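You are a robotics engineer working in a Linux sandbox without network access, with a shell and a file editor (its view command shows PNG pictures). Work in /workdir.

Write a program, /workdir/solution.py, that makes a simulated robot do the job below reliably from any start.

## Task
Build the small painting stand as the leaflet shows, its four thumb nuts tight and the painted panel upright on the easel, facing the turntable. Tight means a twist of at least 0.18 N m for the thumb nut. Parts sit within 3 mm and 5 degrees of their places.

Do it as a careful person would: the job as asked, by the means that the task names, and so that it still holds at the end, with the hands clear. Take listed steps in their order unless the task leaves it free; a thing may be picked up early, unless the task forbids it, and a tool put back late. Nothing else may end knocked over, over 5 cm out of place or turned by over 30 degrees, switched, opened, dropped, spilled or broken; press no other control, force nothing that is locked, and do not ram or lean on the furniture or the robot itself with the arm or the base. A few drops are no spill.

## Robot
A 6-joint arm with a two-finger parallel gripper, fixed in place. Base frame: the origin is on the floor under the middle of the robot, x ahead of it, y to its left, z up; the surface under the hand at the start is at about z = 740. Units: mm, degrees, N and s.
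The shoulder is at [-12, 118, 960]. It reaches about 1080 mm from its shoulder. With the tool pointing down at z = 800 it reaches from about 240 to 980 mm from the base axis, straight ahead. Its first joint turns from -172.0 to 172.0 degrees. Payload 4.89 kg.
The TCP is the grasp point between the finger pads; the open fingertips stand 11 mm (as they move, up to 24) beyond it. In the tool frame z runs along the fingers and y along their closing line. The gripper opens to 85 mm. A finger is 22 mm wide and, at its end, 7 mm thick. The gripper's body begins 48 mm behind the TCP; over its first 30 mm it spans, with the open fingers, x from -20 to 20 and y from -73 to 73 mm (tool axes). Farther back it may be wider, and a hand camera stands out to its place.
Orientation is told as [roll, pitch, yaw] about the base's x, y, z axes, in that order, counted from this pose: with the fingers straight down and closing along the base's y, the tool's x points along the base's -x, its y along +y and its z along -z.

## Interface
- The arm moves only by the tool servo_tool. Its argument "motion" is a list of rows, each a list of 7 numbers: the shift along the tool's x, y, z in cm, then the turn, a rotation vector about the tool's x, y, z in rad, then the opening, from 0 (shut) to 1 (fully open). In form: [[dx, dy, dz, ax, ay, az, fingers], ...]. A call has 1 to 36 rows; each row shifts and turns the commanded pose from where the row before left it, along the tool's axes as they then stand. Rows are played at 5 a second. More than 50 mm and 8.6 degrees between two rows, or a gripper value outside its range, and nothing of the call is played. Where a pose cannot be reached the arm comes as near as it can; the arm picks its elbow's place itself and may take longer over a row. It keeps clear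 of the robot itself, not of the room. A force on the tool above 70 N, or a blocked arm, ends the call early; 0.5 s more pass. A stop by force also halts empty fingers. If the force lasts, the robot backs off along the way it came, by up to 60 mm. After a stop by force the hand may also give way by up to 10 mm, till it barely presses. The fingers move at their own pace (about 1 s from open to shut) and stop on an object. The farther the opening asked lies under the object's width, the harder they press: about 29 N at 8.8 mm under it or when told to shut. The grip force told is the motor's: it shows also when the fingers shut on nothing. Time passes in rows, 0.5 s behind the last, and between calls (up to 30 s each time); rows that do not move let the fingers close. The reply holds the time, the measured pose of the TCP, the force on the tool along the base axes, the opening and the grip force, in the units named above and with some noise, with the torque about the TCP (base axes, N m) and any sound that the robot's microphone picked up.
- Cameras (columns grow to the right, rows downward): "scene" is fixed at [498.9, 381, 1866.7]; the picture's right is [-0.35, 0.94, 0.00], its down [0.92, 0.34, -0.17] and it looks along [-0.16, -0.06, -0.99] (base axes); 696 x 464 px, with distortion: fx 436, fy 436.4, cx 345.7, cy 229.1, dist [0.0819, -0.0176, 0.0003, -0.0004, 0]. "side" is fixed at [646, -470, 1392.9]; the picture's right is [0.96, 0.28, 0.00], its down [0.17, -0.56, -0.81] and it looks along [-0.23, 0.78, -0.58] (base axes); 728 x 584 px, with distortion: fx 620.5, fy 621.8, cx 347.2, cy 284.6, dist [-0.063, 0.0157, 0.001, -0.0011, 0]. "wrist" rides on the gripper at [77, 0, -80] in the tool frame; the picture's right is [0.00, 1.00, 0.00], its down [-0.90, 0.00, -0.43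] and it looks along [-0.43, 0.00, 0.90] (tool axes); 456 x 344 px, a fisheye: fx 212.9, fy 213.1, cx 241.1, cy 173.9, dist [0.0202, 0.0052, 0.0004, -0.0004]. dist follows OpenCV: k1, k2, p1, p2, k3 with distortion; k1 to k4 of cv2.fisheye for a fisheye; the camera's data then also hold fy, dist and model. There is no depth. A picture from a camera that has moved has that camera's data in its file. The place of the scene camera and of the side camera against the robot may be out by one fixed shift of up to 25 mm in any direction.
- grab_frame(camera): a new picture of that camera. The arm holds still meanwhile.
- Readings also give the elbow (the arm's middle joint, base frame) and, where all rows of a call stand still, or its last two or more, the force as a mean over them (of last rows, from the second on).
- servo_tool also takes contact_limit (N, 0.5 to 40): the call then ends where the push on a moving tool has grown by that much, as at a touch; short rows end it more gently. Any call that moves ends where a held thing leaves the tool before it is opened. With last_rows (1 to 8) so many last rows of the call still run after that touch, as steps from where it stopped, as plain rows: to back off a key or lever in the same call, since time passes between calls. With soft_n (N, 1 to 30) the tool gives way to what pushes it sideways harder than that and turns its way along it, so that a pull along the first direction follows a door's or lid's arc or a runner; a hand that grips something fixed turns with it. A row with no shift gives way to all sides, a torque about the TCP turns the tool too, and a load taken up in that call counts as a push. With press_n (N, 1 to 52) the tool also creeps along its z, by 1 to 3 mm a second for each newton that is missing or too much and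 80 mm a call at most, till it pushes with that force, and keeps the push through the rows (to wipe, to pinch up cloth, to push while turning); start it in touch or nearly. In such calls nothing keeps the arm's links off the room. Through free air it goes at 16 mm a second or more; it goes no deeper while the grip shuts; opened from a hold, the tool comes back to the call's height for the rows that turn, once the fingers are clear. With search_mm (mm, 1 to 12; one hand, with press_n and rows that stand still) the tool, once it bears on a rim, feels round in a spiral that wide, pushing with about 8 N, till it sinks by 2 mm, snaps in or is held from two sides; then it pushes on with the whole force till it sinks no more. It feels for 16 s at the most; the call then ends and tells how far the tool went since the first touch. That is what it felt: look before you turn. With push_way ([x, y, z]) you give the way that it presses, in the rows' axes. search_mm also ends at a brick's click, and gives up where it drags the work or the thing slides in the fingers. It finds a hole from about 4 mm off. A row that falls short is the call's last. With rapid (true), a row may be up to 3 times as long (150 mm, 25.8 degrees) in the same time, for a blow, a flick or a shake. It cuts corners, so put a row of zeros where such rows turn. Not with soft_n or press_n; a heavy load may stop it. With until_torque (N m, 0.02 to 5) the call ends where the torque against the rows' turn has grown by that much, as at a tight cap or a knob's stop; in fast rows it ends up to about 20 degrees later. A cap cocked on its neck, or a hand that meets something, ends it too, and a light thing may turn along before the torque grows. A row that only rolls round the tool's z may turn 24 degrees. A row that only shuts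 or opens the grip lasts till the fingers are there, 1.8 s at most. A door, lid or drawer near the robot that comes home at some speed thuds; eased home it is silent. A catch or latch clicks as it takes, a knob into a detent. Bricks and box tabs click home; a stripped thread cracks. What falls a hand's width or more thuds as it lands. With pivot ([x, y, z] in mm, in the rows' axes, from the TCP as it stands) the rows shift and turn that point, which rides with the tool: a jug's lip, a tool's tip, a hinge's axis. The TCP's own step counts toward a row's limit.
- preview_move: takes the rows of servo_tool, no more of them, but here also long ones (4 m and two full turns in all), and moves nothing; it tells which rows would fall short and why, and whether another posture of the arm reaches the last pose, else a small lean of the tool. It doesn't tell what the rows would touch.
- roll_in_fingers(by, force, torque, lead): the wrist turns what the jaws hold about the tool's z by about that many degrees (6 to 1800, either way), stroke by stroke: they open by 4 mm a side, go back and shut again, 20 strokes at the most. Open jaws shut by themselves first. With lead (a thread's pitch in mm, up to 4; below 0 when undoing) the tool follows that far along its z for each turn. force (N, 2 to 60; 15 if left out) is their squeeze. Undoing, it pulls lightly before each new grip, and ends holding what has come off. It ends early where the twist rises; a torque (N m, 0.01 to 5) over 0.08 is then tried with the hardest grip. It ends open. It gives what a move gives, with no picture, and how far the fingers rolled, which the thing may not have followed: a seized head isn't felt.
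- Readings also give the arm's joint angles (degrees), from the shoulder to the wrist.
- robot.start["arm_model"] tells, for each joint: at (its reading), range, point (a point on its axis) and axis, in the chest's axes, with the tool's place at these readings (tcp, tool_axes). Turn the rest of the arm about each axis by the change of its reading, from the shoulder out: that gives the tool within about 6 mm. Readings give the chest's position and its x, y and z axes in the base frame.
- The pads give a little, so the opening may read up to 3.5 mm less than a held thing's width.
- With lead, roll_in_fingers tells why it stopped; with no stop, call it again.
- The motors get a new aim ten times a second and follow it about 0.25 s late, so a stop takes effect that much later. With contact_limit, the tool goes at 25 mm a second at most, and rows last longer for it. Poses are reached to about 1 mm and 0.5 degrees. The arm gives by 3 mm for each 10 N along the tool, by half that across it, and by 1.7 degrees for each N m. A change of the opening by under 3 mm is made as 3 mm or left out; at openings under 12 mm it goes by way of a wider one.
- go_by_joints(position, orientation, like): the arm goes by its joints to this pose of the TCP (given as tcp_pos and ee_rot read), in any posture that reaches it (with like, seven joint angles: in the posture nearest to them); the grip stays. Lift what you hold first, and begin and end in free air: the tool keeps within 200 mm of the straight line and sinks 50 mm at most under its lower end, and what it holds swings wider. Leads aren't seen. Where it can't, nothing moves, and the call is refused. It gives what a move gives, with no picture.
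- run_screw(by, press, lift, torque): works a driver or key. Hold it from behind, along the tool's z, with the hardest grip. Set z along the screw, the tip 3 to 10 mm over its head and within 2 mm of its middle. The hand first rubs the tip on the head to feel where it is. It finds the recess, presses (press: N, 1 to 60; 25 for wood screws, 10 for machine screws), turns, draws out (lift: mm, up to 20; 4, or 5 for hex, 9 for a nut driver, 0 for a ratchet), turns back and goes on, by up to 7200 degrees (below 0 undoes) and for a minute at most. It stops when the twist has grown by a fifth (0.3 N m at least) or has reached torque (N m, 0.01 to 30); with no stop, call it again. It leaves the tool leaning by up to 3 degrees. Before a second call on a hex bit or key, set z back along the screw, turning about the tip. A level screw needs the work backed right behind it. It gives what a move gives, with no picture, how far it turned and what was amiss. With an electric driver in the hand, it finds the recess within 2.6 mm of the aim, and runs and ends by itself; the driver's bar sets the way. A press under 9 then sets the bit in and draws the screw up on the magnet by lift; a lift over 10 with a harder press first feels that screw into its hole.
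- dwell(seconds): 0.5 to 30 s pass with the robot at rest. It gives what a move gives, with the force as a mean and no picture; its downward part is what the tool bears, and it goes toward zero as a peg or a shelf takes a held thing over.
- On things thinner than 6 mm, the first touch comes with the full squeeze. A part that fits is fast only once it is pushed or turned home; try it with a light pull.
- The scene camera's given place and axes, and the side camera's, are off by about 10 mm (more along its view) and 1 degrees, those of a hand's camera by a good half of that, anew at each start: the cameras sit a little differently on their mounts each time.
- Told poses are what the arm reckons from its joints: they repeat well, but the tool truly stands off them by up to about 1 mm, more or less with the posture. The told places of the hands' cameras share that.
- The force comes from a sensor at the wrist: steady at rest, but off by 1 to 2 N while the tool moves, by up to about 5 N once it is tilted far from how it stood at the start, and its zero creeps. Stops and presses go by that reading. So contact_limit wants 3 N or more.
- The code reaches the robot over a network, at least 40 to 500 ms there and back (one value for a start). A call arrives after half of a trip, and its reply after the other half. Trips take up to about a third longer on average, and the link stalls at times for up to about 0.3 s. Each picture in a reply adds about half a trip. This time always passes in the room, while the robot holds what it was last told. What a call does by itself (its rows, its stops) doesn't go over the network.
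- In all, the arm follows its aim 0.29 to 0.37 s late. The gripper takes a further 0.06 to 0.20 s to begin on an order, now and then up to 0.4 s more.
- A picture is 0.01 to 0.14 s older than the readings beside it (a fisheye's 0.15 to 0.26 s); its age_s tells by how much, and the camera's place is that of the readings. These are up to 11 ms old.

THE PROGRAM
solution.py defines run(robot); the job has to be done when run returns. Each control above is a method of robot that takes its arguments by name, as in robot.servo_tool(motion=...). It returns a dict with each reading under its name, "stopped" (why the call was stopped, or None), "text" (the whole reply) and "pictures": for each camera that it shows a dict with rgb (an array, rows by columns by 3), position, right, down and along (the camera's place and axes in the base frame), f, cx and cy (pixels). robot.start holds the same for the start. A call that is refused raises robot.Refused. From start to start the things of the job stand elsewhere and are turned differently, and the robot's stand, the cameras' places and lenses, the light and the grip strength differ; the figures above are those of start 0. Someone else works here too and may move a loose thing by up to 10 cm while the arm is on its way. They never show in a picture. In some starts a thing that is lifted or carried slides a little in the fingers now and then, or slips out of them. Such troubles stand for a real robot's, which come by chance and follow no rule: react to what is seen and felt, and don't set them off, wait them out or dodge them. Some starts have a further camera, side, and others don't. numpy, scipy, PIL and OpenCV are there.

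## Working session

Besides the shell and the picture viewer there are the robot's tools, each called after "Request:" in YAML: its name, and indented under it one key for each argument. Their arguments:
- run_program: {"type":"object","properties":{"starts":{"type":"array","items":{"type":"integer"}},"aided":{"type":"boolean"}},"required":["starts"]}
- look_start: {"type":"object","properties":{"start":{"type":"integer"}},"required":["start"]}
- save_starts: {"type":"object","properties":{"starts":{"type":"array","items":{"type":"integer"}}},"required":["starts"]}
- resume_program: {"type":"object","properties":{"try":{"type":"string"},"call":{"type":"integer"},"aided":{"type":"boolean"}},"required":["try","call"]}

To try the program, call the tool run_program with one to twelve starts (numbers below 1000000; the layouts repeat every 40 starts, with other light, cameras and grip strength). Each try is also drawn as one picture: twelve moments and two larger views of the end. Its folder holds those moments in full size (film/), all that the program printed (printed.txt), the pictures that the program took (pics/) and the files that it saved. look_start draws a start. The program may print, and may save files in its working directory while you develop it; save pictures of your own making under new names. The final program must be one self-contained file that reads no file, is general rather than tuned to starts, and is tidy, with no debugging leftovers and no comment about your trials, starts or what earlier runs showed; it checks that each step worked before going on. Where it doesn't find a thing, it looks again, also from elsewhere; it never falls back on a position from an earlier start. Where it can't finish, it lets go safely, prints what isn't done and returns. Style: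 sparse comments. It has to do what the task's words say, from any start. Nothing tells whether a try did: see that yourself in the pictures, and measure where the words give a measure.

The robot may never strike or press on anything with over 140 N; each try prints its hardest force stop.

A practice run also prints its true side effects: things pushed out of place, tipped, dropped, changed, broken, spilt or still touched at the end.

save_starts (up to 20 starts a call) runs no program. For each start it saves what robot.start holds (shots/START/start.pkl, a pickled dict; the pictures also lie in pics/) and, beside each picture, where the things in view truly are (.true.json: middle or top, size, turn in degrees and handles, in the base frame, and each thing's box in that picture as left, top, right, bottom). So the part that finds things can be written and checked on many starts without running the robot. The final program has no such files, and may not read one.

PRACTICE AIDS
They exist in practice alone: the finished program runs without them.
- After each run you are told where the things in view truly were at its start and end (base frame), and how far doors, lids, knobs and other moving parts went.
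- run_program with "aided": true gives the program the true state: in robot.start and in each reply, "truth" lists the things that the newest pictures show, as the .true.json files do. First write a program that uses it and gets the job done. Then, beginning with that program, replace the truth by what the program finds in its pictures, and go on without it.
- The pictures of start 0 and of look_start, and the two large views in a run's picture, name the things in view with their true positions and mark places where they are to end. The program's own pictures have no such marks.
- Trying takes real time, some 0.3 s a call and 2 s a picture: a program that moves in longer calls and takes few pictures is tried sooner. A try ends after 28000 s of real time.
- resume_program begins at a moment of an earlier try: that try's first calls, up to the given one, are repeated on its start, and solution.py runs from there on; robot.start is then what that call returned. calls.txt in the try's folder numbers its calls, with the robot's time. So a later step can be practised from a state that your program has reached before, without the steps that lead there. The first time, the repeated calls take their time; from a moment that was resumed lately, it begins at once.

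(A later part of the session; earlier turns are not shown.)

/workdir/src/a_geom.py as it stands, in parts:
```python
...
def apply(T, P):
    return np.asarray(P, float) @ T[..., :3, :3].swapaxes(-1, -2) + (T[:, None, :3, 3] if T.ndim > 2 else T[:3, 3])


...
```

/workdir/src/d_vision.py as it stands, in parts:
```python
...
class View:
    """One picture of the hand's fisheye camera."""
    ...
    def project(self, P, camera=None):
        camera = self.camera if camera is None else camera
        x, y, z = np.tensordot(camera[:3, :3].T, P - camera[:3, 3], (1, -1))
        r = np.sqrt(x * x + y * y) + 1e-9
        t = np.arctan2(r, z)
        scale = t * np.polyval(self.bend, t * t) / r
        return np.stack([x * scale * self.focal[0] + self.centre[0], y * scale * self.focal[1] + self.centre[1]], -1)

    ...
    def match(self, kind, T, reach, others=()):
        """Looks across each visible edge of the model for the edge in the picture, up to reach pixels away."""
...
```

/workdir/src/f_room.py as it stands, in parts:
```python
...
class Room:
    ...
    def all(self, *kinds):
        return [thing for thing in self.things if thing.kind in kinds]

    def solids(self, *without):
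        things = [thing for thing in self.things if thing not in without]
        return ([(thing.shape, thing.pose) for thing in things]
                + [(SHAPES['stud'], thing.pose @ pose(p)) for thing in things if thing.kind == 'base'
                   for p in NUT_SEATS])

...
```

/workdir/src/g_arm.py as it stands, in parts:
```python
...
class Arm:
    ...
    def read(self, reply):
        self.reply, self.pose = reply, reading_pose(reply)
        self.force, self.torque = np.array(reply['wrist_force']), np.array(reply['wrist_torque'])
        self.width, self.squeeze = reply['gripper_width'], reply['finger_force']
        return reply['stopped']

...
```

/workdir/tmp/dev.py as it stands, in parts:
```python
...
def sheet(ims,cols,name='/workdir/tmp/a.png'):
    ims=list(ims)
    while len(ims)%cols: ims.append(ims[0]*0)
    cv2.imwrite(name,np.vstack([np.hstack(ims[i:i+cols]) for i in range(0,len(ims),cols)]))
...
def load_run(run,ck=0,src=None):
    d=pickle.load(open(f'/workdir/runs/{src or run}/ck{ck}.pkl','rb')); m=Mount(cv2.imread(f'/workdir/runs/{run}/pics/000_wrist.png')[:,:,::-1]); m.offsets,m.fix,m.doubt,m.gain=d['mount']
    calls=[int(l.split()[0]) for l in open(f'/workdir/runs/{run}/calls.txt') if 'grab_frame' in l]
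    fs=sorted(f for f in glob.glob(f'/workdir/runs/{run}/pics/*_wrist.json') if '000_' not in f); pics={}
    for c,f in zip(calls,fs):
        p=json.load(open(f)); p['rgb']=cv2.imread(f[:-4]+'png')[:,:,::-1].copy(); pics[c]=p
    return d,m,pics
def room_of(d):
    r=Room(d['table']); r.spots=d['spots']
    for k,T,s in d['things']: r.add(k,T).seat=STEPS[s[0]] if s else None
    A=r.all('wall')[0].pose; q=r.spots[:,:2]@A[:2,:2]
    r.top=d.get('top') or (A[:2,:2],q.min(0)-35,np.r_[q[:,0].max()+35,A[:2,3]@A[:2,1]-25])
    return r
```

```bash
cd /workdir && cat lg.sh && for s in 82 54 58 59 63 61 76 85 88 84 52 62; do echo "== $s"; grep -E "TROUBLE|SOUND" runs/026_start$s/log.txt | cut -c1-170; done
```

```text
#!/bin/sh
# ./lg.sh run [pattern] [width]
grep -v -E "^ *[0-9]+ +[0-9]+ (board|ring|rack|rib|cheek|panel|turntable|cup|dish|bar|nut|pic) " /workdir/runs/$1/log.txt | grep -E "${2:-.}" | sed 's/-0\. /0 /g; s/\. / /g; s/\[ /[/g; s/ \]/]/g; s/^ *//; s/the commanded pose is now the measured one//; s/the tool went since the first touch//; s/ it sank and bears again, or is held from two sides/sank/' | cut -c1-${3:-260}
== 82
== 54
120   274 TROUBLE Slipped('it slipped out of the fingers')
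213   459 TROUBLE Slipped('it slipped out of the fingers')
616  1463 TROUBLE Trouble('there is no room to grip the bar')
622  1501 TROUBLE Trouble('there is no room to grip the bar')
628  1539 TROUBLE Trouble('there is no room to grip the bar')
634  1578 TROUBLE Trouble('there is no room to grip the bar')
640  1615 TROUBLE Trouble('there is no room to grip the bar')
== 58
== 59
== 63
134   295 TROUBLE Trouble('it does not sit in its place')
603  1409 TROUBLE Trouble('it does not go in')
== 61
583  1337 TROUBLE Trouble('the hand met something on its way')
591  1383 TROUBLE Trouble('the hand met something on its way')
595  1395 TROUBLE Trouble('the arm fell short of its aim')
599  1402 TROUBLE Trouble('the arm fell short of its aim')
603  1410 TROUBLE Trouble('the arm fell short of its aim')
== 76
562  1331 TROUBLE Slipped('it slipped out of the fingers')
== 85
151   330 SOUND heard: thud stopped in row 18: the held thing left the tool; the commanded pose is now the measured one
151   330 TROUBLE Slipped('it slipped out of the fingers')
200   423 TROUBLE Trouble('the grip missed it')
== 88
130   289 SOUND heard: thud stopped in row 15: the held thing left the tool; the commanded pose is now the measured one
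130   289 TROUBLE Slipped('it slipped out of the fingers')
199   436 TROUBLE Trouble('it does not go in')
239   520 TROUBLE Trouble('it does not go in')
279   607 TROUBLE Trouble('it does not go in')
318   693 TROUBLE Trouble('it does not go in')
358   779 TROUBLE Trouble('it does not go in')
== 84
615  1365 TROUBLE Trouble('it does not go in')
720  1599 TROUBLE Trouble('it does not go in')
760  1690 TROUBLE Trouble('it does not go in')
== 52
== 62
613  1251 SOUND heard: thud stopped in row 18: the held thing left the tool; the commanded pose is now the measured one
613  1251 TROUBLE Slipped('it slipped out of the fingers')
```

```bash
cd /workdir && grep -v " pic " runs/026_start88/log.txt | sed -n '/STEP 3/,$p' | cut -c1-230 | head -90
```

```text
113   250 STEP 3 ring cpu 65.57
119   264 inspect ring <[608.1 155.3 760.6 0. 0. -43.4] d[ 0. 0. 0. 0. -0. -0.] e0.96 c0.74 s0.85 n704>
122   274 pick <[608.2 155.4 760.5 -0. -0. -43.4] d[ 0.1 0.1 -0. -0. 0. 0. ] e0.96 c0.87 s0.91 n305> 2.77 [ -0.5 0. 18.2 180. 0. 90. ] [ 607.8 155.6 778.8 -180. -0. 46.6] 0 [273.5 424.9 791.5 0. -0. 175.8]
127   282 grip 30.80 30.70 [ 0.4 -0.3 0.4] [-0.1 0.5 -0. -0.1 0. 0.1]
130   289 SOUND heard: thud stopped in row 15: the held thing left the tool; the commanded pose is now the measured one
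130   289 TROUBLE Slipped('it slipped out of the fingers')
138   303 inspect ring <[646.3 234.8 760.9 -4.3 11.3 21.1] d[-0.4 0.1 0.7 0. 0.4 0.1] e0.95 c0.82 s0.89 n676>
142   315 inspect ring <[645.7 234.9 761.7 -3.5 11.3 21.5] d[-0. -0. 0. 0. 0. -0.] e0.95 c0.75 s0.85 n695>
146   326 inspect ring <[645.9 235.2 761.8 -3.5 11.5 21.5] d[-0. 0. -0. -0. 0. 0.] e0.96 c0.87 s0.91 n708>
149   336 pick <[645.8 234.8 762.2 -3.5 11.5 21.5] d[-0.1 -0.4 0.4 -0. -0. 0. ] e0.96 c0.88 s0.92 n277> 4.20 [ -0.5 -78. 18.2 180. 0. 90. ] [ 677.8 165.2 784.3 -168.5 3.4 112.2] 0 [273.5 424.9 791.5 0. -0. 175.8]
154   345 grip 30.80 31.50 [ 0.7 -0.2 0.5] [-0.1 0.1 0.3 0.2 -0. -0.1]
158   355 hold <[273.4 423.9 825.9 0.1 -0. 175.9] d[-0.2 0.2 -0. -0.1 0.2 -0.2] e0.80 c0.61 s0.70 n197> <[273.4 423.8 826. -0.2 0. 175.9] d[-0.1 0.2 -0.5 -0.1 -0.1 -0.2] e0.80 c0.61 s0.70 n197> [-0. -0.1 0.4 -0.1 -0.1 0.2]
158   355 stand deck <[343.2 420.6 785.3 -0. 0. 175.7] d[-0.1 0.2 -0.3 0. -0. -0. ] e0.95 c0.88 s0.92 n250>
159   357 entry False 22.93 [ 0.5 1.4 23. 0. -0.1 0. ] [ 0.6 -0.9 -0.4]
160   359 down True 18.93 [ 0.2 1.2 19. 0. -0.1 0. ] [ 0.5 -1.3 1.3] [0.2 0.1 0. ]
161   361 push {}  18.83 [-0.1 0.7 18.7 -0.1 -0.1 0. ] [ 0.7 -0.4 4.9]
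162   365 push {'search_mm': 3} the tool went since the first touch: [-1.1, 1.5, -19.2] stopped in row 10: it sank and bears again, or is held from two sides; the commanded pose is now the measured one -0.67 [ 1.7 -1.5 -3.1 -1.8 0
165   368 stand deck <[343.3 420.7 785.2 -0. 0. 175.7] d[ 0. 0.2 -0.3 0. -0. -0.1] e0.96 c0.88 s0.92 n279>
165   368 check ring <[272.5 426.6 791.2 -0.1 -0.1 175.5] d[-0.9 1.5 -0.2 0.1 0.1 -0.3] e0.87 c0.48 s0.68 n261> [ 1.7 -1.3 -3.1 -1.8 0.8 -0.5]
165   368 STEP 4 nut cpu 78.19
171   379 inspect nut <[119.7 323.4 740.4 0. -0. -0. ] d[-0. -0. 0. 0. -0. -0.] e1.00 c0.53 s0.76 n208>
174   386 pick <[119.7 323.5 740.2 -0. 0. 165. ] d[ 0. 0.1 -0.2 0. -0. -0. ] e0.95 c0.44 s0.70 n108> 0.45 [ 0. 0. 28.3 180. 0. 90. ] [ 119.7 323.4 768.7 -180. 0. -105. ] 0 [266.8 335.5 797.5 0. -0. 145.7]
179   395 grip 25.90 30.60 [ 0. -1.1 0.6] [ 0.4 -0.1 0.1 -0. 0. -0.1]
183   400 hold <[267.1 335.5 819.3 -0.2 0.1 145.7] d[-0.1 -0.1 0. -0. -0. 0. ] e0.91 c0.30 s0.60 n37> <[267.4 336.1 818.1 -0.2 0.1 145.7] d[-0.7 -0. 1.2 -0. -0. 0. ] e0.91 c0.30 s0.61 n40> [-0. -0.7 -1.2 -0. -0. -0. ]
183   400 stand deck <[342.5 420.5 785.8 0. 0. 175.6] d[-0.8 -0.1 0.3 -0. -0. -0.1] e0.40 c0.42 s0.41 n88>
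187   409 stand deck <[343.5 420.6 785.2 -0. 0. 175.8] d[ 0.2 -0.1 -0.3 0. -0. 0.1] e0.90 c0.81 s0.86 n587>
189   414 hold <[268. 335. 819.6 -0.2 0.1 145.9] d[ 0.1 -0. 0. -0. -0. 0. ] e0.93 c0.29 s0.61 n37> <[268.8 336.4 816.8 -0.1 0.1 145.9] d[-1.6 0.1 -1.2 -0. 0. -0. ] e0.92 c0.27 s0.60 n39> [ 0.1 -1.6 -2.8 0. -0. 0. ]
189   414 stand deck <[343.9 420.4 785.5 0. -0. 175.6] d[ 0.4 -0.2 0. -0. -0. -0.2] e0.29 c0.37 s0.33 n76>
193   423 stand deck <[343.4 420.6 785.2 0. 0. 175.8] d[-0.1 0.1 -0.3 -0. -0. -0. ] e0.89 c0.79 s0.84 n600>
195   428 hold <[267.7 335.3 819.9 -0. 0.1 145.8] d[ 0. -0. 0. -0. -0. 0.] e0.94 c0.31 s0.62 n37> <[268.5 336.8 817. -0. 0.1 145.8] d[-1.6 0.1 -1.1 0. -0. -0. ] e0.94 c0.29 s0.62 n39> [ 0.1 -1.6 -2.9 -0. 0. 0. ]
195   428 stand deck <[343.7 420.5 785.6 0. 0. 175.6] d[ 0.3 -0.1 0. -0. -0. -0.2] e0.30 c0.34 s0.32 n76>
199   436 stand deck <[343.5 420.4 785.3 -0. 0. 175.8] d[ 0.2 -0.2 -0.3 0. -0. 0. ] e0.91 c0.81 s0.86 n591>
199   436 TROUBLE Trouble('it does not go in')
201   444 hold <[120.6 323.1 756. 0. 0.3 165.1] d[-0. 0.1 0. -0. -0. -0. ] e0.99 c0.54 s0.76 n36> <[120.8 323.8 754.6 -0. 0.3 165.1] d[-0.8 0.2 1.4 -0. -0.1 -0. ] e1.00 c0.51 s0.76 n36> [ 0.2 -0.8 -1.4 -0.1 -0. 0. ]
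202   446 entry False 4.78 [-0.9 0.2 4.8 0. 0.2 0.2] [ 0. -0.4 0.1]
203   448 down True 0.18 [-0.8 0.7 0.2 0. 0.2 0.2] [-0.2 -0.9 1.2] [ 0.1 -0. 0. ]
211   462 inspect nut <[ 17.2 420.4 740.2 0. -0. 0.2] d[-0.1 -0. 0. 0. -0. -0. ] e1.00 c0.53 s0.76 n208>
214   469 pick <[ 17.4 420.3 740.1 -0. -0. -179.8] d[ 0.3 -0. -0.2 0. 0. -0. ] e0.97 c0.48 s0.73 n108> 0.51 [ 0. 0. 28.3 180. 0. 90. ] [ 17.2 420.4 768.5 -180. 0. -89.8] 0 [267.2 335.1 797.5 0. -0. 145.8]
219   478 grip 25.50 31.40 [ 0.1 -0.7 1. ] [-0.1 0.8 -0.2 0. 0.1 0.2]
223   484 hold <[267.4 335.2 819.4 -0. 0.2 145.9] d[-0.4 0. 0. -0. -0. 0. ] e0.95 c0.28 s0.62 n36> <[267.7 335.6 818.5 -0.1 0.3 145.9] d[-1. 0.1 1. 0. -0.1 0. ] e0.97 c0.28 s0.62 n36> [ 0.1 -1. -1. -0.1 0. -0. ]
223   484 stand deck <[343.7 420.8 785.6 0. 0. 175.6] d[ 0.1 0.4 0.1 -0. -0. -0.2] e0.31 c0.40 s0.35 n87>
227   493 stand deck <[343.7 420.5 785. -0. -0. 175.7] d[ 0.2 0.1 -0.6 0. 0. -0.1] e0.90 c0.78 s0.84 n675>
229   498 hold <[267.5 335.2 819.9 -0.2 0.1 146. ] d[ 0. -0. 0. 0. -0. 0.] e0.92 c0.51 s0.72 n36> <[267.8 335.8 818.8 -0.2 0.1 146. ] d[-0.6 0. 1.1 0. -0.1 0. ] e0.92 c0.51 s0.71 n36> [ 0. -0.6 -1.1 -0.1 0. 0. ]
229   498 stand deck <[343.7 420.5 785.7 0. 0. 175.5] d[-0.1 -0.1 0.2 -0. -0. -0.2] e0.24 c0.25 s0.24 n88>
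233   507 stand deck <[343.5 420.6 785. -0. 0. 175.8] d[-0.2 0.1 -0.5 0. -0. 0.1] e0.90 c0.81 s0.85 n604>
235   512 hold <[267.3 336.2 819.6 -0.2 0.1 145.8] d[ 0. -0. 0. -0. -0. -0.] e0.92 c0.32 s0.62 n36> <[267.6 336.7 818.6 -0.2 0.1 145.8] d[-0.6 0. 1.1 -0. -0.1 -0. ] e0.93 c0.32 s0.63 n36> [ 0. -0.6 -1.1 -0.1 -0. 0. ]
235   512 stand deck <[343.7 420.8 785.6 0. 0. 175.5] d[ 0.2 0.2 0.1 -0. -0. -0.3] e0.22 c0.37 s0.30 n87>
239   520 stand deck <[343.3 420.7 785.2 0. 0. 175.8] d[-0.2 0.1 -0.4 -0. -0. 0. ] e0.91 c0.81 s0.86 n594>
239   520 TROUBLE Trouble('it does not go in')
241   527 hold <[ 17.4 420.2 755.4 0. 0. -179.9] d[-0.1 0.1 0. -0. -0. -0. ] e1.00 c0.52 s0.76 n36> <[ 17.4 420.8 754.2 -0. -0. -179.9] d[-0.7 0.1 1.2 -0. -0.1 -0. ] e1.00 c0.50 s0.75 n36> [ 0.1 -0.7 -1.2 -0.1 -0. 0. ]
242   530 entry False 4.38 [ 0.2 -0. 4.4 0. -0.1 0. ] [ 0.2 -0.3 0.2]
243   532 down True 0.38 [ 0.3 -0.2 0.4 0. -0.1 0. ] [ 0.2 -0.2 1.1] [0. 0. 0.]
251   546 inspect nut <[-141.2 573. 740.7 0. -0. 0.1] d[ 0. -0. -0. 0. -0. -0.] e1.00 c0.56 s0.78 n208>
254   556 pick <[-141. 573.2 740.6 -0. -0. -119.9] d[ 0.3 0.2 -0.1 -0. 0. -0. ] e0.98 c0.52 s0.75 n108> 0.36 [ 0. 0. 28.3 180. 0. 90. ] [-141.2 573. 769. -180. 0. -29.9] 0 [267. 335.4 797.5 0. -0. 145.9]
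259   565 grip 25.90 30.80 [ 0.2 -0.2 0.5] [ 0.2 -0. -0.2 -0.2 -0.2 -0.1]
263   572 hold <[267.5 335.9 819. 0.1 0.1 146.1] d[-0.4 0.1 0. -0. -0. -0. ] e0.88 c0.29 s0.58 n36> <[267.7 336.4 818.1 0.1 0.1 146.1] d[-0.9 0.1 0.9 -0. -0.1 -0. ] e0.90 c0.29 s0.59 n36> [ 0.1 -0.9 -0.9 -0.1 -0. 0. ]
263   572 stand deck <[342.6 420.6 785.8 0. 0. 175.6] d[-0.7 -0.1 0.3 -0. -0. -0.2] e0.37 c0.46 s0.41 n88>
267   580 stand deck <[343.4 420.6 785.2 -0. 0. 175.8] d[ 0. -0.1 -0.3 0. -0. -0. ] e0.90 c0.80 s0.85 n601>
269   585 hold <[267.1 335.4 819.2 0. 0.2 145.6] d[-0.1 -0. 0. -0. -0. 0. ] e0.91 c0.26 s0.59 n36> <[268.1 336.9 816.2 0. 0.2 145.6] d[-1.9 0. -0.9 -0. -0. 0. ] e0.94 c0.25 s0.59 n36> [ 0. -1.9 -3.1 -0. -0. -0. ]
269   585 stand deck <[342.5 420.4 785.8 0. 0. 175.6] d[-0.8 -0.2 0.3 -0. -0. -0.2] e0.41 c0.42 s0.42 n88>
273   594 stand deck <[343.4 420.7 785.3 0. 0. 175.8] d[ 0. 0.1 -0.2 -0. -0. 0. ] e0.90 c0.80 s0.85 n589>
275   599 hold <[267.8 335.4 819.8 -0.1 0. 145.6] d[ 0.1 0. -0. -0. -0. -0. ] e0.94 c0.32 s0.63 n38> <[267.7 335.3 819.9 -0.1 -0. 145.6] d[ 0.1 0. -0.1 -0. -0. -0. ] e0.94 c0.32 s0.63 n38> [ 0. 0.1 0.1 -0. -0. 0. ]
275   599 stand deck <[344. 420.6 785.5 0. -0. 175.6] d[ 0.6 -0.1 -0. 0. 0. -0.2] e0.26 c0.36 s0.31 n77>
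279   607 stand deck <[343.4 420.6 785.3 -0. 0. 175.8] d[ 0. -0.1 -0.2 0. -0. -0. ] e0.89 c0.79 s0.84 n598>
279   607 TROUBLE Trouble('it does not go in')
281   615 hold <[-140.9 573.7 756.1 -0.2 0.1 -119.9] d[-1. 0. -0. 0. 0. -0.] e1.00 c0.21 s0.60 n37> <[-140.4 573.4 757.2 -0.2 0.1 -119.9] d[-0.3 0. -1.1 0. 0. -0. ] e1.00 c0.22 s0.61 n36> [ 0. -0.3 1.1 0. 0. 0. ]
282   618 entry False 4.81 [-0.2 0.2 4.8 -0.3 0.1 -0. ] [ 0.7 -0.5 -0.3]
283   620 down False -4.69 [-0.5 0.1 -4.7 -0.3 0.1 -0. ] [ 0.5 -2. 4.9] [0. 0. 0.]
290   634 inspect nut <[-46.3 684.7 740.6 0. 0. -0. ] d[ 0. -0. 0. 0. 0. -0.] e1.00 c0.48 s0.74 n209>
293   641 pick <[ -46.3 684.6 740.4 -0. 0. -150. ] d[ 0. -0.1 -0.2 0. -0. -0. ] e0.97 c0.41 s0.69 n108> 0.39 [ 0. 0. 28.3 180. 0. 90. ] [ -46.3 684.7 768.9 -180. 0. -60. ] 0 [267. 335.4 797.5 0. -0. 145.8]
298   650 grip 25.90 30.90 [ 0.3 -0.4 0.3] [ 0.4 -0.4 -0.5 -0.2 -0.2 -0.1]
302   656 hold <[267.2 335.7 819.7 -0. 0.3 145.9] d[-0.3 -0.1 0. -0. -0. 0. ] e0.91 c0.33 s0.62 n38> <[268. 337. 817.1 -0.1 0.3 145.9] d[-1.8 0. -1.3 -0. -0.1 0. ] e0.93 c0.34 s0.63 n42> [ 0. -1.8 -2.6 -0.1 -0. -0. ]
302   656 stand deck <[343.6 420.7 785.5 -0. -0. 175.7] d[ 0.2 0.1 -0. 0. 0. -0.1] e0.28 c0.41 s0.34 n78>
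306   665 stand deck <[343.5 420.5 785.3 -0. 0. 175.8] d[ 0.1 -0.1 -0.2 0. -0. -0. ] e0.91 c0.82 s0.86 n587>
308   671 hold <[267.6 335.3 820. 0. 0.1 145.7] d[-0.1 0.1 -0. 0. -0. -0. ] e0.95 c0.32 s0.63 n36> <[267.6 335.3 820. 0. 0.1 145.7] d[-0.1 0.1 0. 0. -0. -0. ] e0.95 c0.32 s0.63 n36> [ 0. -0.1 -0. -0. 0. 0. ]
308   671 stand deck <[343.7 420.5 785.6 0. 0. 175.5] d[ 0.2 -0. 0. -0. -0. -0.2] e0.29 c0.36 s0.32 n78>
312   679 stand deck <[343.5 420.6 785.1 -0. 0. 175.8] d[-0. 0.1 -0.4 0. -0. -0. ] e0.90 c0.80 s0.85 n599>
314   684 hold <[267.6 335.4 820. -0.1 -0.1 145.5] d[ 0.1 0.1 -0. 0. 0. -0. ] e0.90 c0.24 s0.57 n36> <[267.6 335.3 820.2 -0.1 -0. 145.5] d[ 0.2 0.1 -0.2 0. 0. -0. ] e0.90 c0.24 s0.57 n36> [0.1 0.2 0.2 0. 0. 0. ]
314   684 stand deck <[343.6 420.7 785.6 0. 0. 175.6] d[ 0.1 0.1 0.1 -0. -0. -0.1] e0.31 c0.34 s0.32 n78>
318   693 stand deck <[343.6 420.5 785. -0. 0. 175.8] d[ 0.1 -0.2 -0.6 0. -0. 0. ] e0.91 c0.82 s0.86 n599>
318   693 TROUBLE Trouble('it does not go in')
320   700 hold <[ -45.4 685.1 756.3 -0.2 0.1 -150.2] d[ 0. 0. 0. -0. -0. -0.] e0.97 c0.24 s0.60 n36> <[ -45.5 685.2 756.1 -0.2 0.1 -150.2] d[-0.1 0. 0.2 -0. -0. 0. ] e0.96 c0.24 s0.60 n36> [ 0. -0.1 -0.2 -0. -0. -0. ]
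321   702 entry False 4.93 [-0.7 -0.1 4.9 -0.2 -0. -0.2] [ 0.3 -0.4 0. ]
322   705 down True -2.47 [-1.1 -0.2 -2.5 -0.2 -0. -0.2] [ 0.3 -0.1 0.9] [-0. 0.1 0. ]
330   720 inspect nut <[120.6 322.9 740. 0. -0. -0. ] d[-0. -0. -0. 0. -0. -0.] e1.00 c0.46 s0.73 n209>
333   729 pick <[120.5 323.2 739.8 -0. 0. 165. ] d[-0.1 0.3 -0.2 0. -0. -0. ] e0.95 c0.41 s0.68 n108> 0.65 [ 0. 0. 28.3 180. 0. 90. ] [ 120.6 322.9 768.3 -180. 0. -105. ] 0 [267.2 335.2 797.5 0. -0. 145.8]
338   738 grip 25.20 30.70 [ 1. -1.1 0.4] [ 0.4 -0.8 -0.5 0.1 0. -0. ]
342   743 hold <[267.6 335.1 819.7 -0.1 0. 145.8] d[ 0.1 0. 0. 0. -0. -0. ] e0.91 c0.24 s0.58 n36> <[268. 335.6 818.6 -0.2 0. 145.8] d[-0.5 0. 1.1 0. -0. -0. ] e0.91 c0.24 s0.58 n36> [ 0. -0.5 -1.1 -0. 0. 0. ]
342   743 stand deck <[342.5 420.7 785.8 0. 0. 175.7] d[-1.1 0.2 0.3 -0. -0. -0.1] e0.35 c0.44 s0.39 n85>
346   752 stand deck <[343.6 420.6 785.2 -0. 0. 175.8] d[ 0. 0.1 -0.3 0. -0. 0. ] e0.91 c0.83 s0.87 n595>
```

```bash
cd /workdir && cat tmp/pics.py tmp/dev.py; ls runs/026_start88/pics | sed -n 38,50p
```

```text
import sys,glob,cv2,numpy as np
run=sys.argv[1]; want=[int(a) for a in sys.argv[2:]]
calls=[int(l.split()[0]) for l in open(f'/workdir/runs/{run}/calls.txt') if 'grab_frame' in l]
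fs=sorted(f for f in glob.glob(f'/workdir/runs/{run}/pics/*_wrist.png') if '000_' not in f)
m=dict(zip(calls,fs)); ims=[]
for c in want:
    c=min(m,key=lambda k:abs(k-c)); im=cv2.imread(m[c]); cv2.putText(im,str(c),(4,16),0,.6,(0,255,255),2); ims.append(im)
cols=min(3,len(ims)) if len(ims)!=4 else 2
while len(ims)%cols: ims.append(ims[0]*0)
cv2.imwrite('/workdir/tmp/a.png',np.vstack([np.hstack(ims[i:i+cols]) for i in range(0,len(ims),cols)]))
import pickle,glob,sys,os,json
src=''.join(open(f).read() for f in sorted(glob.glob('/workdir/src/[a-y]_*.py')))
exec(compile(src,'lib','exec'),globals())
np.set_printoptions(suppress=True,precision=2,linewidth=170)
def P6_(T):
    e=Rotation.from_matrix(T[:3,:3]).as_euler('xyz',degrees=True); return np.r_[T[:3,3],e].round(2)
def draw(view,items,k=3,crop=None,raw=False):
    im=cv2.resize(view.rgb[:,:,::-1],None,fx=k,fy=k,interpolation=cv2.INTER_CUBIC)
    pts=[]
    for kind,T in items:
        m=view.match(kind,T,1.5,[(SHAPES[a],b) for a,b in items if b is not T])
        if not len(m.P): continue
        uv=view.project(apply(T,m.P)); pts.append(uv)
        for u,w,o in zip(uv,m.weight,m.off):
            if not raw: cv2.circle(im,tuple(np.round(((u+.5)*k-.5)*16).astype(int).tolist()),14,(0,200,0) if w>0.2 and abs(o)<.8 else (0,0,255),-1,cv2.LINE_AA,4)
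    if crop and pts:
        c=(np.vstack(pts).min(0)+np.vstack(pts).max(0))/2*k
        im=cv2.getRectSubPix(im,crop,(float(c[0]),float(c[1])))
    return im
def sheet(ims,cols,name='/workdir/tmp/a.png'):
    ims=list(ims)
    while len(ims)%cols: ims.append(ims[0]*0)
    cv2.imwrite(name,np.vstack([np.hstack(ims[i:i+cols]) for i in range(0,len(ims),cols)]))
def load_survey(i):
    s=pickle.load(open(f'/workdir/shots/{i}/start.pkl','rb'))
    pics,base=pickle.load(open(f'/workdir/runs/015_start{i}/survey.pkl','rb'))
    m=Mount(); m.offsets=[np.zeros(3)]; views=[View(p,m,85) for p in pics]
    if os.path.exists(f'/workdir/tmp/room{i}.pkl'):
        items,table,m.fix=pickle.load(open(f'/workdir/tmp/room{i}.pkl','rb')); m.doubt=2
    else: items=None
    return s,views,base,items
def load_run(run,ck=0,src=None):
    d=pickle.load(open(f'/workdir/runs/{src or run}/ck{ck}.pkl','rb')); m=Mount(cv2.imread(f'/workdir/runs/{run}/pics/000_wrist.png')[:,:,::-1]); m.offsets,m.fix,m.doubt,m.gain=d['mount']
    calls=[int(l.split()[0]) for l in open(f'/workdir/runs/{run}/calls.txt') if 'grab_frame' in l]
    fs=sorted(f for f in glob.glob(f'/workdir/runs/{run}/pics/*_wrist.json') if '000_' not in f); pics={}
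    for c,f in zip(calls,fs):
        p=json.load(open(f)); p['rgb']=cv2.imread(f[:-4]+'png')[:,:,::-1].copy(); pics[c]=p
    return d,m,pics
def room_of(d):
    r=Room(d['table']); r.spots=d['spots']
    for k,T,s in d['things']: r.add(k,T).seat=STEPS[s[0]] if s else None
    A=r.all('wall')[0].pose; q=r.spots[:,:2]@A[:2,:2]
    r.top=d.get('top') or (A[:2,:2],q.min(0)-35,np.r_[q[:,0].max()+35,A[:2,3]@A[:2,1]-25])
    return r
041_wrist.png
044_wrist.json
044_wrist.png
047_wrist.json
047_wrist.png
050_wrist.json
050_wrist.png
053_wrist.json
053_wrist.png
056_wrist.json
056_wrist.png
060_wrist.json
060_wrist.png
```

```bash
cd /workdir && cat > tmp/g1.py <<'E'
exec(open('/workdir/tmp/dev.py').read())
d,m,pics=load_run('026_start88',4); r=room_of(d)
ims=[]
for c in (183,189):
    v=View(pics[c],m,26)
    items=[(t.kind,t.pose) for t in r.things if t.seat or t.kind=='base']
    deck=[it for it in items if it[0]=='deck'][0]
    im=cv2.resize(v.rgb[:,:,::-1],None,fx=2,fy=2,interpolation=cv2.INTER_CUBIC)
    mm=v.match('deck',deck[1],1.5,[(s,T) for s,T in r.solids(r.all('deck')[0])])
    uv=v.project(apply(deck[1],mm.P))
    for u,w,o in zip(uv,mm.weight,mm.off):
        cv2.circle(im,tuple(np.round(((u+.5)*2-.5)*16).astype(int).tolist()),20,(0,200,0) if w>0.2 and abs(o)<.8 else (0,0,255),-1,cv2.LINE_AA,4)
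    ims.append(im)
sheet(ims,2)
E
python3 tmp/g1.py
```

```text
(no output)
```

View /workdir/tmp/a.png

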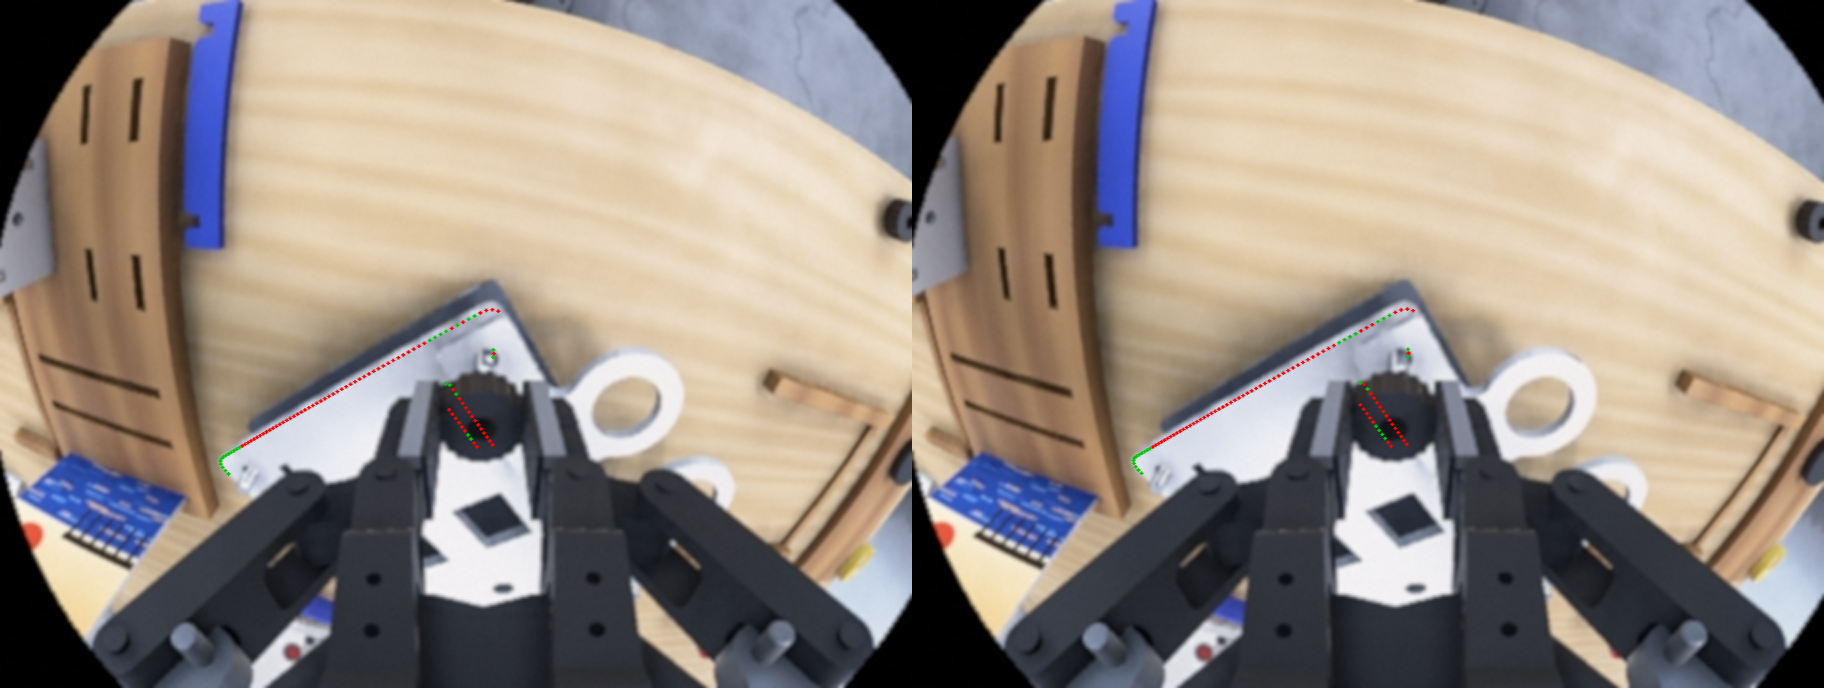

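```bash
cd /workdir && ./lg.sh 026_start84 . 200 | awk '$1>=578 && $1<=616' | head -40; echo; ./lg.sh 026_start84 . 200 | awk '$1>=680 && $1<=800' | grep -E "STEP|stand|entry|down|push|TROUB|check" | head -50
```

```text
578  1284 entry False 24.09 [-0.3 0.3 24.1 -0.1 0.3 -0.1] [0.8 -0.5 0.5]
579  1289 down False -8.81 [0 -0.3 -8.8 -0.1 0.3 -0.1] [1.1 -0.4 0.8] [0.1 0.1 0]
582  1292 stand deck <[367.6 483.6 785.2 0 0 -53.3] d[0.2 -0.3 -0.4 0 0 -0.1] e0.82 c0.68 s0.75 n345>
582  1292 check bar <[426.1 527.6 884.5 1.2 -0.9 -53.1] d[0.2 0.5 -1.1 0 -1.5 0.1] e0.88 c0.72 s0.80 n128> [-0.3 0.3 -8.8 -0.1 0.3 180]
582  1292 STEP 13 cup cpu 146.72
587  1302 inspect cup <[303.6 881.6 739.7 0 0 0] d[0.1 -0.1 0 0 0 0] e0.75 c0.64 s0.70 n263>
590  1310 pick <[303.4 881.7 739.4 0 0 165] d[-0.2 0 -0.3 0 0 0] e0.72 c0.62 s0.67 n131> 2.22 [0 2.3 52.8 180 10 90] [303 879.5 792.6 180 10 -105] 0 [404.3 366.9 765.5 0 0 126.4]
595  1320 grip 50.10 22.90 [0.4 -0.9 0.9] [0.2 0.1 0.8 0 -0.1 0.1]
599  1329 hold <[404.6 367.3 806.3 -0.3 -0.2 126.4] d[-0.5 0 0 0 0 0] e0.50 c0.35 s0.42 n79> <[405.3 367.8 805 -0.4 -0.2 126.4] d[-1.7 0 -2.5 0 -0.1 0] e0.62 c0.27 s0.45 n79> [0 -1.3 -1.2 -0.1 0 0]
599  1329 stand deck <[366.4 481.9 786.5 0 0 -53.1] d[-1.1 -1.8 0.9 0 0 0.1] e0.88 c0.78 s0.83 n279>
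603  1338 stand deck <[367.3 483.4 785.2 0 0 -53.2] d[-3.3 -0.3 -0.4 0 0 1.8] e0.84 c0.74 s0.79 n310>
605  1343 hold <[404.4 367.7 806 -0.3 -0.1 126.7] d[-0.4 0.1 0 0 0 0] e0.52 c0.34 s0.43 n79> <[405.1 368.1 804.7 -0.3 0 126.7] d[-1.7 0 -2.6 0 -0.1 0] e0.66 c0.27 s0.46 n79> [0 -1.2 -1.2 -0.1 0 0]
605  1343 stand deck <[366.4 481.9 786.5 0 0 -53.1] d[-0.9 -1.5 0.9 0 0 0.1] e0.88 c0.74 s0.81 n278>
609  1351 stand deck <[367.5 483.5 784.9 0 0 -53.2] d[-2.8 0.1 -0.7 0 0 1.8] e0.84 c0.76 s0.80 n313>
611  1356 hold <[404.2 367.4 805.8 -0.1 0.3 126.4] d[-0.2 0 0 0 0 0] e0.54 c0.35 s0.44 n79> <[404.9 367.9 804.4 -0.1 0.3 126.4] d[-1.5 -0.1 -2.5 0 -0.1 0] e0.66 c0.27 s0.46 n79> [0 -1 -1.3 -0.1 0 0]
611  1356 stand deck <[366.3 482.3 786.3 0 0 -53] d[-1.1 -1.2 0.8 0 0 0.2] e0.90 c0.75 s0.82 n276>
615  1365 stand deck <[367.1 483.6 785.3 0 0 -53.2] d[-0.3 3.1 -0.3 0 0 1.8] e0.86 c0.81 s0.83 n289>
615  1365 TROUBLE Trouble('it does not go in')

681  1510 stand deck <[367.6 483.9 785.3 0 0 -53.2] d[0.3 0.2 -0.3 0 0 0.2] e0.77 c0.70 s0.73 n226>
682  1513 entry False 9.38 [0.5 -0.3 9.4 0 0.1 0] [0.6 -0.5 0.5]
683  1515 down True -0.62 [0.5 0 -0.6 0 0.1 0] [0.7 -0.7 0.5] [0.1 0.1 0]
686  1518 stand deck <[367.4 483.8 785.4 0 0 -53.2] d[-0.1 0 -0.2 0 0 0] e0.70 c0.71 s0.70 n294>
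686  1518 check dish <[463.9 419 786 0 0.5 -53.7] d[-1 -0.3 0.5 0.4 0.3 0] e0.79 c0.56 s0.67 n89> [-0.4 -0.1 -0.6 0 0.1 -165]
686  1518 STEP 15 turntable cpu 193.07
704  1559 stand deck <[367.1 484 785.2 0 0 -53.2] d[-0.3 0.2 -0.3 0 0 0] e0.38 c0.42 s0.40 n103>
708  1569 stand deck <[367.4 483.5 784.9 0 0 -53.2] d[0 2.7 -0.7 0 0 1.8] e0.86 c0.64 s0.75 n377>
710  1574 stand deck <[367.5 484 785.3 0 0 -53.2] d[0.1 0.5 -0.2 0 0 0.1] e0.39 c0.29 s0.34 n104>
714  1584 stand deck <[367.4 483.6 784.9 0 0 -53.3] d[0 0.1 -0.7 0 0 1.7] e0.82 c0.70 s0.76 n397>
716  1590 stand deck <[367.2 484.1 785.5 0 0 -52.9] d[-0.2 0.5 -0.1 0 0 0.4] e0.42 c0.31 s0.36 n106>
720  1599 stand deck <[367.4 483.6 784.8 0 0 -53.2] d[0.1 0 -0.8 0 0 1.8] e0.85 c0.66 s0.75 n395>
720  1599 TROUBLE Trouble('it does not go in')
723  1609 entry False 14.02 [-0.6 0.6 14 0 0.2 0.2] [1 -0.7 -0.3]
724  1612 down True -0.28 [-0.2 -0.1 -0.3 0 0.1 0.2] [0.7 -0.5 0.8] [0.1 0.1 0]
744  1652 stand deck <[367.5 483.8 785.2 0 0 -53.2] d[0.1 0.2 -0.3 0 0 0] e0.37 c0.38 s0.38 n104>
748  1662 stand deck <[367.4 483.7 784.8 0 0 -53.2] d[0 0.2 -0.8 0 0 1.8] e0.85 c0.69 s0.77 n389>
750  1667 stand deck <[367.4 483.8 785.3 0 0 -53.2] d[0.1 0.1 -0.3 0 0 0] e0.38 c0.43 s0.40 n104>
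754  1676 stand deck <[367.3 483.4 784.9 0 0 -53.3] d[0 -0.3 -0.6 0 0 1.7] e0.82 c0.70 s0.76 n390>
756  1682 stand deck <[367.3 483.9 785.3 0 0 -53.3] d[0 0.5 -0.3 0 0 0] e0.38 c0.40 s0.39 n104>
760  1690 stand deck <[367.2 483.5 784.8 0 0 -53.3] d[-0.1 0 -0.7 0 0 1.7] e0.83 c0.68 s0.75 n386>
760  1690 TROUBLE Trouble('it does not go in')
763  1699 entry False 13.32 [-0.3 -0.4 13.3 -0.1 0.1 0.1] [0.5 -0.6 0.1]
764  1702 down True 0.12 [-0.7 -0.3 0.1 0 0.1 0.1] [0.5 -0.5 1.2] [0.1 0.1 0]
784  1742 stand deck <[366.2 482.7 785.8 0 0 -53.2] d[-1 -0.8 0.3 0 0 0.1] e0.87 c0.84 s0.85 n105>
785  1744 entry False 11.85 [-0.2 0.9 11.8 0.1 -0.1 0] [0.8 -0.7 -0.6]
786  1746 down True 6.45 [-0.1 0.9 6.4 0.1 -0.1 0] [0.6 -0.4 0.1] [0.1 0.1 0]
787  1748 push {}  6.45 [-0.1 0.6 6.4 0.1 -0.2 0] [-0.3 -1.5 7.4]
788  1753 push {'search_mm': 3} : [1.7, 1.7, -7.9] stopped in row 10:sank;  -1.55 [-0.6 -2.5 -1.5 -1.1 0 0] [0.4 -0.7 0.6]
791  1756 stand deck <[366.3 482.9 786 0 0 -53.2] d[0.1 0.2 0.5 0 0 0] e0.85 c0.74 s0.79 n226>
791  1756 check turntable <[320.8 448.4 776.2 -0.2 -0.2 -53.2] d[1 0.4 -1.3 -0.2 0.1 0] e1.00 c0.79 s0.89 n62> [0 2.5 -1.5 -1.1 0 -165]
791  1756 STEP 16 panel cpu 248.16
```

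```bash
cd /workdir && ./lg.sh 026_start63 . 220 | awk '($1>=118 && $1<=160) || ($1>=565 && $1<=640)' | grep -v "inspect" | head -60
```

```text
118   264 grip 31.20 27.10 [0.3 -0.4 0] [-0.6 -0.2 0.2 0 0.1 -0.2]
122   272 hold <[633.8 589.8 824.7 0 -0.1 47.3] d[0 0.1 0 0 0 0.3] e0.87 c0.61 s0.74 n200> <[633.9 589.7 824.7 0.1 -0.1 47.3] d[0 0.1 -0.3 0.1 -0.1 0.3] e0.88 c0.61 s0.74 n200> [-0.5 0 0.1 0.1 -0.1 -0.3]
122   272 stand deck <[588.7 539.2 785.3 0 0 47.6] d[0.2 0 0 0 0 0.1] e0.98 c0.86 s0.92 n278>
123   274 entry False 22.62 [-0.9 0.6 22.9 -0.2 0 -0.1] [-1 -1.7 -0.3]
124   278 down True 3.12 [-1.7 0.2 3.4 -0.2 -0.2 -0.3] [0.3 -0.5 0.4] [0.1 0.1 0]
125   280 push {}  2.52 [-0.9 0.2 3 -0.3 -0.5 -0.2] [-1.9 -2.2 10.7]
128   284 stand deck <[588.5 539.2 785.2 0 0 47.5] d[-0.1 0 -0.1 0 0 -0.1] e0.97 c0.88 s0.93 n347>
128   284 check ring <[635.4 589.6 793.9 -0.1 -0.9 48] d[-0.3 -0.7 3.1 0.6 -0.7 0.4] e0.42 c0.43 s0.42 n247> [-0.9 0.3 3 -0.3 -0.5 -0.1]
132   289 check ring <[635.4 589.6 794.3 -0.4 -1 48] d[-0.3 -0.7 3.5 0.5 -1 0.4] e0.41 c0.28 s0.35 n572> [-0.9 0.3 3 -0.3 -0.5 -0.1]
134   295 check ring <[634.4 588.7 796 0.2 -1.5 47] d[-1 -1.9 5.5 1.2 -0.8 -0.6] e0.44 c0.27 s0.35 n898> [-0.9 0.3 3 -0.3 -0.5 -0.1]
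134   295 TROUBLE Trouble('it does not sit in its place')
143   313 pick <[633.9 589.3 801.8 -5.3 -4.3 47.2] d[0.4 0.2 0 0 0 0.1] e0.94 c0.66 s0.80 n306> 3.10 [-0.5 0 18.2 180 0 90] [630.9 589 819.8 175.7 5.3 136.7] 0 [635.6 590.5 791.3 0 0 47.6]
148   322 grip 30.80 26.70 [0 -0.3 0.3] [0.4 0.3 -0.1 0 0.1 -0.1]
152   326 hold <[635.8 590.3 825.4 0.1 -0.2 47.4] d[-0.5 0.2 0 -0.1 0.1 0.1] e0.70 c0.47 s0.59 n155> <[635.8 590.3 825.8 -0.1 -0.4 47.4] d[-0.5 0.1 -4.4 -0.2 -0.1 0.2] e0.72 c0.47 s0.60 n155> [0.1 -0.5 0.4 -0.1 -0.2 -0.2
152   326 stand deck <[588.6 538.7 784.7 0 0 47.5] d[0.1 -0.4 -0.6 0 0 0] e0.95 c0.82 s0.89 n284>
153   328 entry False 23.21 [-0.1 0 23.2 0 -0.2 -0.1] [-0.2 -0.3 -0.7]
154   332 down True 0.01 [-0.4 0.4 0 0.3 -0.1 -0.1] [0.2 -0.2 1.2] [0.1 0.1 0]
157   335 stand deck <[588.7 538.5 784.8 0 0 47.5] d[0.1 -0.4 -0.5 0 0 -0.1] e0.96 c0.90 s0.93 n374>
157   335 check ring <[634.9 590 791.7 0.2 -0.5 47.6] d[-0.9 -0.1 0.7 0.5 -0.2 0] e0.86 c0.59 s0.73 n291> [-0.3 0.6 0 0.3 -0.1 -0.1]
157   335 STEP 4 nut cpu 75.77
566  1240 stand deck <[588 538.8 784.5 0 0 47.3] d[0 0 -0.8 0 0 -0.1] e0.87 c0.76 s0.82 n268>
567  1242 entry False 15.89 [-0.9 0.2 15.9 0 -0.2 0] [2.1 0.1 0.6]
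568  1244 down True 14.09 [-1.1 0.4 14.1 0.1 0 0] [1.6 -0.9 1.2] [0.1 0.2 0]
569  1246 push {}  13.99 [-0.7 0.4 14 0 0 0] [2 -2.1 8.8]
570  1263 push {'search_mm': 3} : [0.8, 2.5, -0.3] 13.69 [1.1 1 13.7 -0.2 0.2 -0.6] [2.3 -3.3 9.4]
571  1280 push {'search_mm': 3} : [-1.2, -2.2, -0.4] 13.29 [-0.3 0.6 13.3 0 -0.2 -0.8] [3.3 -2.4 9]
577  1292 stand deck <[587.9 538.8 785.2 0 0 47.4] d[-0.1 -0.1 -0.1 0 0 -2.6] e0.96 c0.82 s0.89 n539>
579  1299 stand deck <[588 539.1 784.5 0 0 47.3] d[0.1 0.3 -0.8 0 0 -0.1] e0.87 c0.78 s0.82 n270>
580  1301 entry False 15.49 [-0.6 -0.2 15.5 -0.1 0.1 -0.3] [1.1 -1.1 0.6]
581  1302 down True 13.29 [-0.3 -0.3 13.3 -0.1 0 -0.3] [0.9 -0.7 1.4] [0.2 0.1 0]
582  1304 push {}  13.39 [-0.1 -0.3 13.4 0.1 0.1 -0.3] [0.9 -1.6 7.2]
583  1322 push {'search_mm': 4} : [-0.4, -0.3, -0.3] 13.09 [-0.3 -1.1 13.1 -0.3 0 -0.2] [2.2 -3 9]
584  1338 push {'search_mm': 4} : [0.1, -1.1, -0.2] 12.79 [-0.6 -1.2 12.8 0.1 -0.3 -0.6] [-0.3 2.1 8.6]
590  1351 stand deck <[588 538.6 784.8 0 0 47.3] d[0 -0.3 -0.4 0 0 -2.7] e0.95 c0.84 s0.90 n540>
592  1357 stand deck <[588.3 538.9 784.8 0 0 47.3] d[0.3 0.3 -0.5 0 0 -0.1] e0.88 c0.76 s0.82 n269>
593  1359 entry False 16.19 [-0.2 -0.4 16.2 -0.1 0 0.1] [1.3 -0.8 0.2]
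594  1361 down True 12.69 [-0.2 -0.4 12.7 -0.1 0 0.1] [1.4 -0.5 1.3] [0.1 0.2 0]
595  1363 push {}  12.59 [0.2 -0.4 12.6 -0.1 0 0.1] [0.3 -1.1 9]
596  1380 push {'search_mm': 6} : [3.9, 0.5, -0.4] 12.19 [2.8 -0.4 12 1.1 0.1 0] [-5.5 3.9 10.2]
597  1397 push {'search_mm': 6} : [3.8, 2.7, -0.6] 11.79 [6.4 -1.8 11.7 0.8 0.5 -0.7] [-7.1 2.9 10.7]
603  1409 stand deck <[587.9 538.8 784.9 0 0 47.3] d[-0.2 0 -0.4 0 0 -2.7] e0.96 c0.83 s0.89 n540>
603  1409 TROUBLE Trouble('it does not go in')
606  1416 entry True 23.16 [0.1 -0.2 23.1 0.1 -0.1 -0.1] [0.8 -1.1 1.6]
606  1416 down True 23.16 [0.1 -0.2 23.1 0.1 -0.1 -0.1] [0.8 -1.1 1.6] [0.2 0.1 0]
607  1418 push {}  23.06 [0.3 -0.1 23 0.1 -0.1 -0.1] [0.1 -1.5 8]
608  1436 push {'search_mm': 3} : [1.5, 1.8, -0.6] 22.46 [0 2.1 22.5 0 -0.1 -1] [-0.1 -1.6 9.1]
609  1453 push {'search_mm': 3} : [1.9, -1.5, -0.4] 22.16 [1.6 3.5 22.1 0.7 0.3 -1] [0.4 0.9 6.5]
626  1489 pick <[662.5 225 758.1 0.2 0 -43.1] d[0.3 0.5 -0.1 -0.1 -0.1 -0.6] e0.93 c0.86 s0.89 n169> 0.30 [0 9 118.2 180 0 -90] [668.1 230.9 876.4 179.9 0.2 -132.5] 0 [509.8 545.5 785.3 0 0 47.3]
631  1498 grip 6.00 25.90 [1.1 -0.8 1.1] [-0.1 0.5 -0.1 0 0 -0.3]
635  1505 stand deck <[588 539 784.6 0 0 47.3] d[0.1 0.2 -0.7 0 0 0] e0.88 c0.76 s0.82 n268>
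636  1507 entry False 16.70 [0.2 0.3 16.7 -0.1 0.1 0] [0.8 -0.6 0.8]
637  1510 down True -0.40 [-0.1 0.4 -0.4 0 0.1 0] [0.5 -0.5 1.7] [0.2 0.1 0]
640  1513 stand deck <[588.1 538.9 784.1 0 0 47.3] d[0.1 0.1 -1.1 0 0 0] e0.91 c0.75 s0.83 n299>
640  1513 check cheek <[509.7 546.4 785.3 0 -0.1 47.7] d[-0.2 0.5 0 0.1 -0.1 0.5] e0.82 c0.34 s0.58 n190> [-0.2 0.4 -0.4 0 0.1 0]
640  1513 STEP 11 bar cpu 124.63
```

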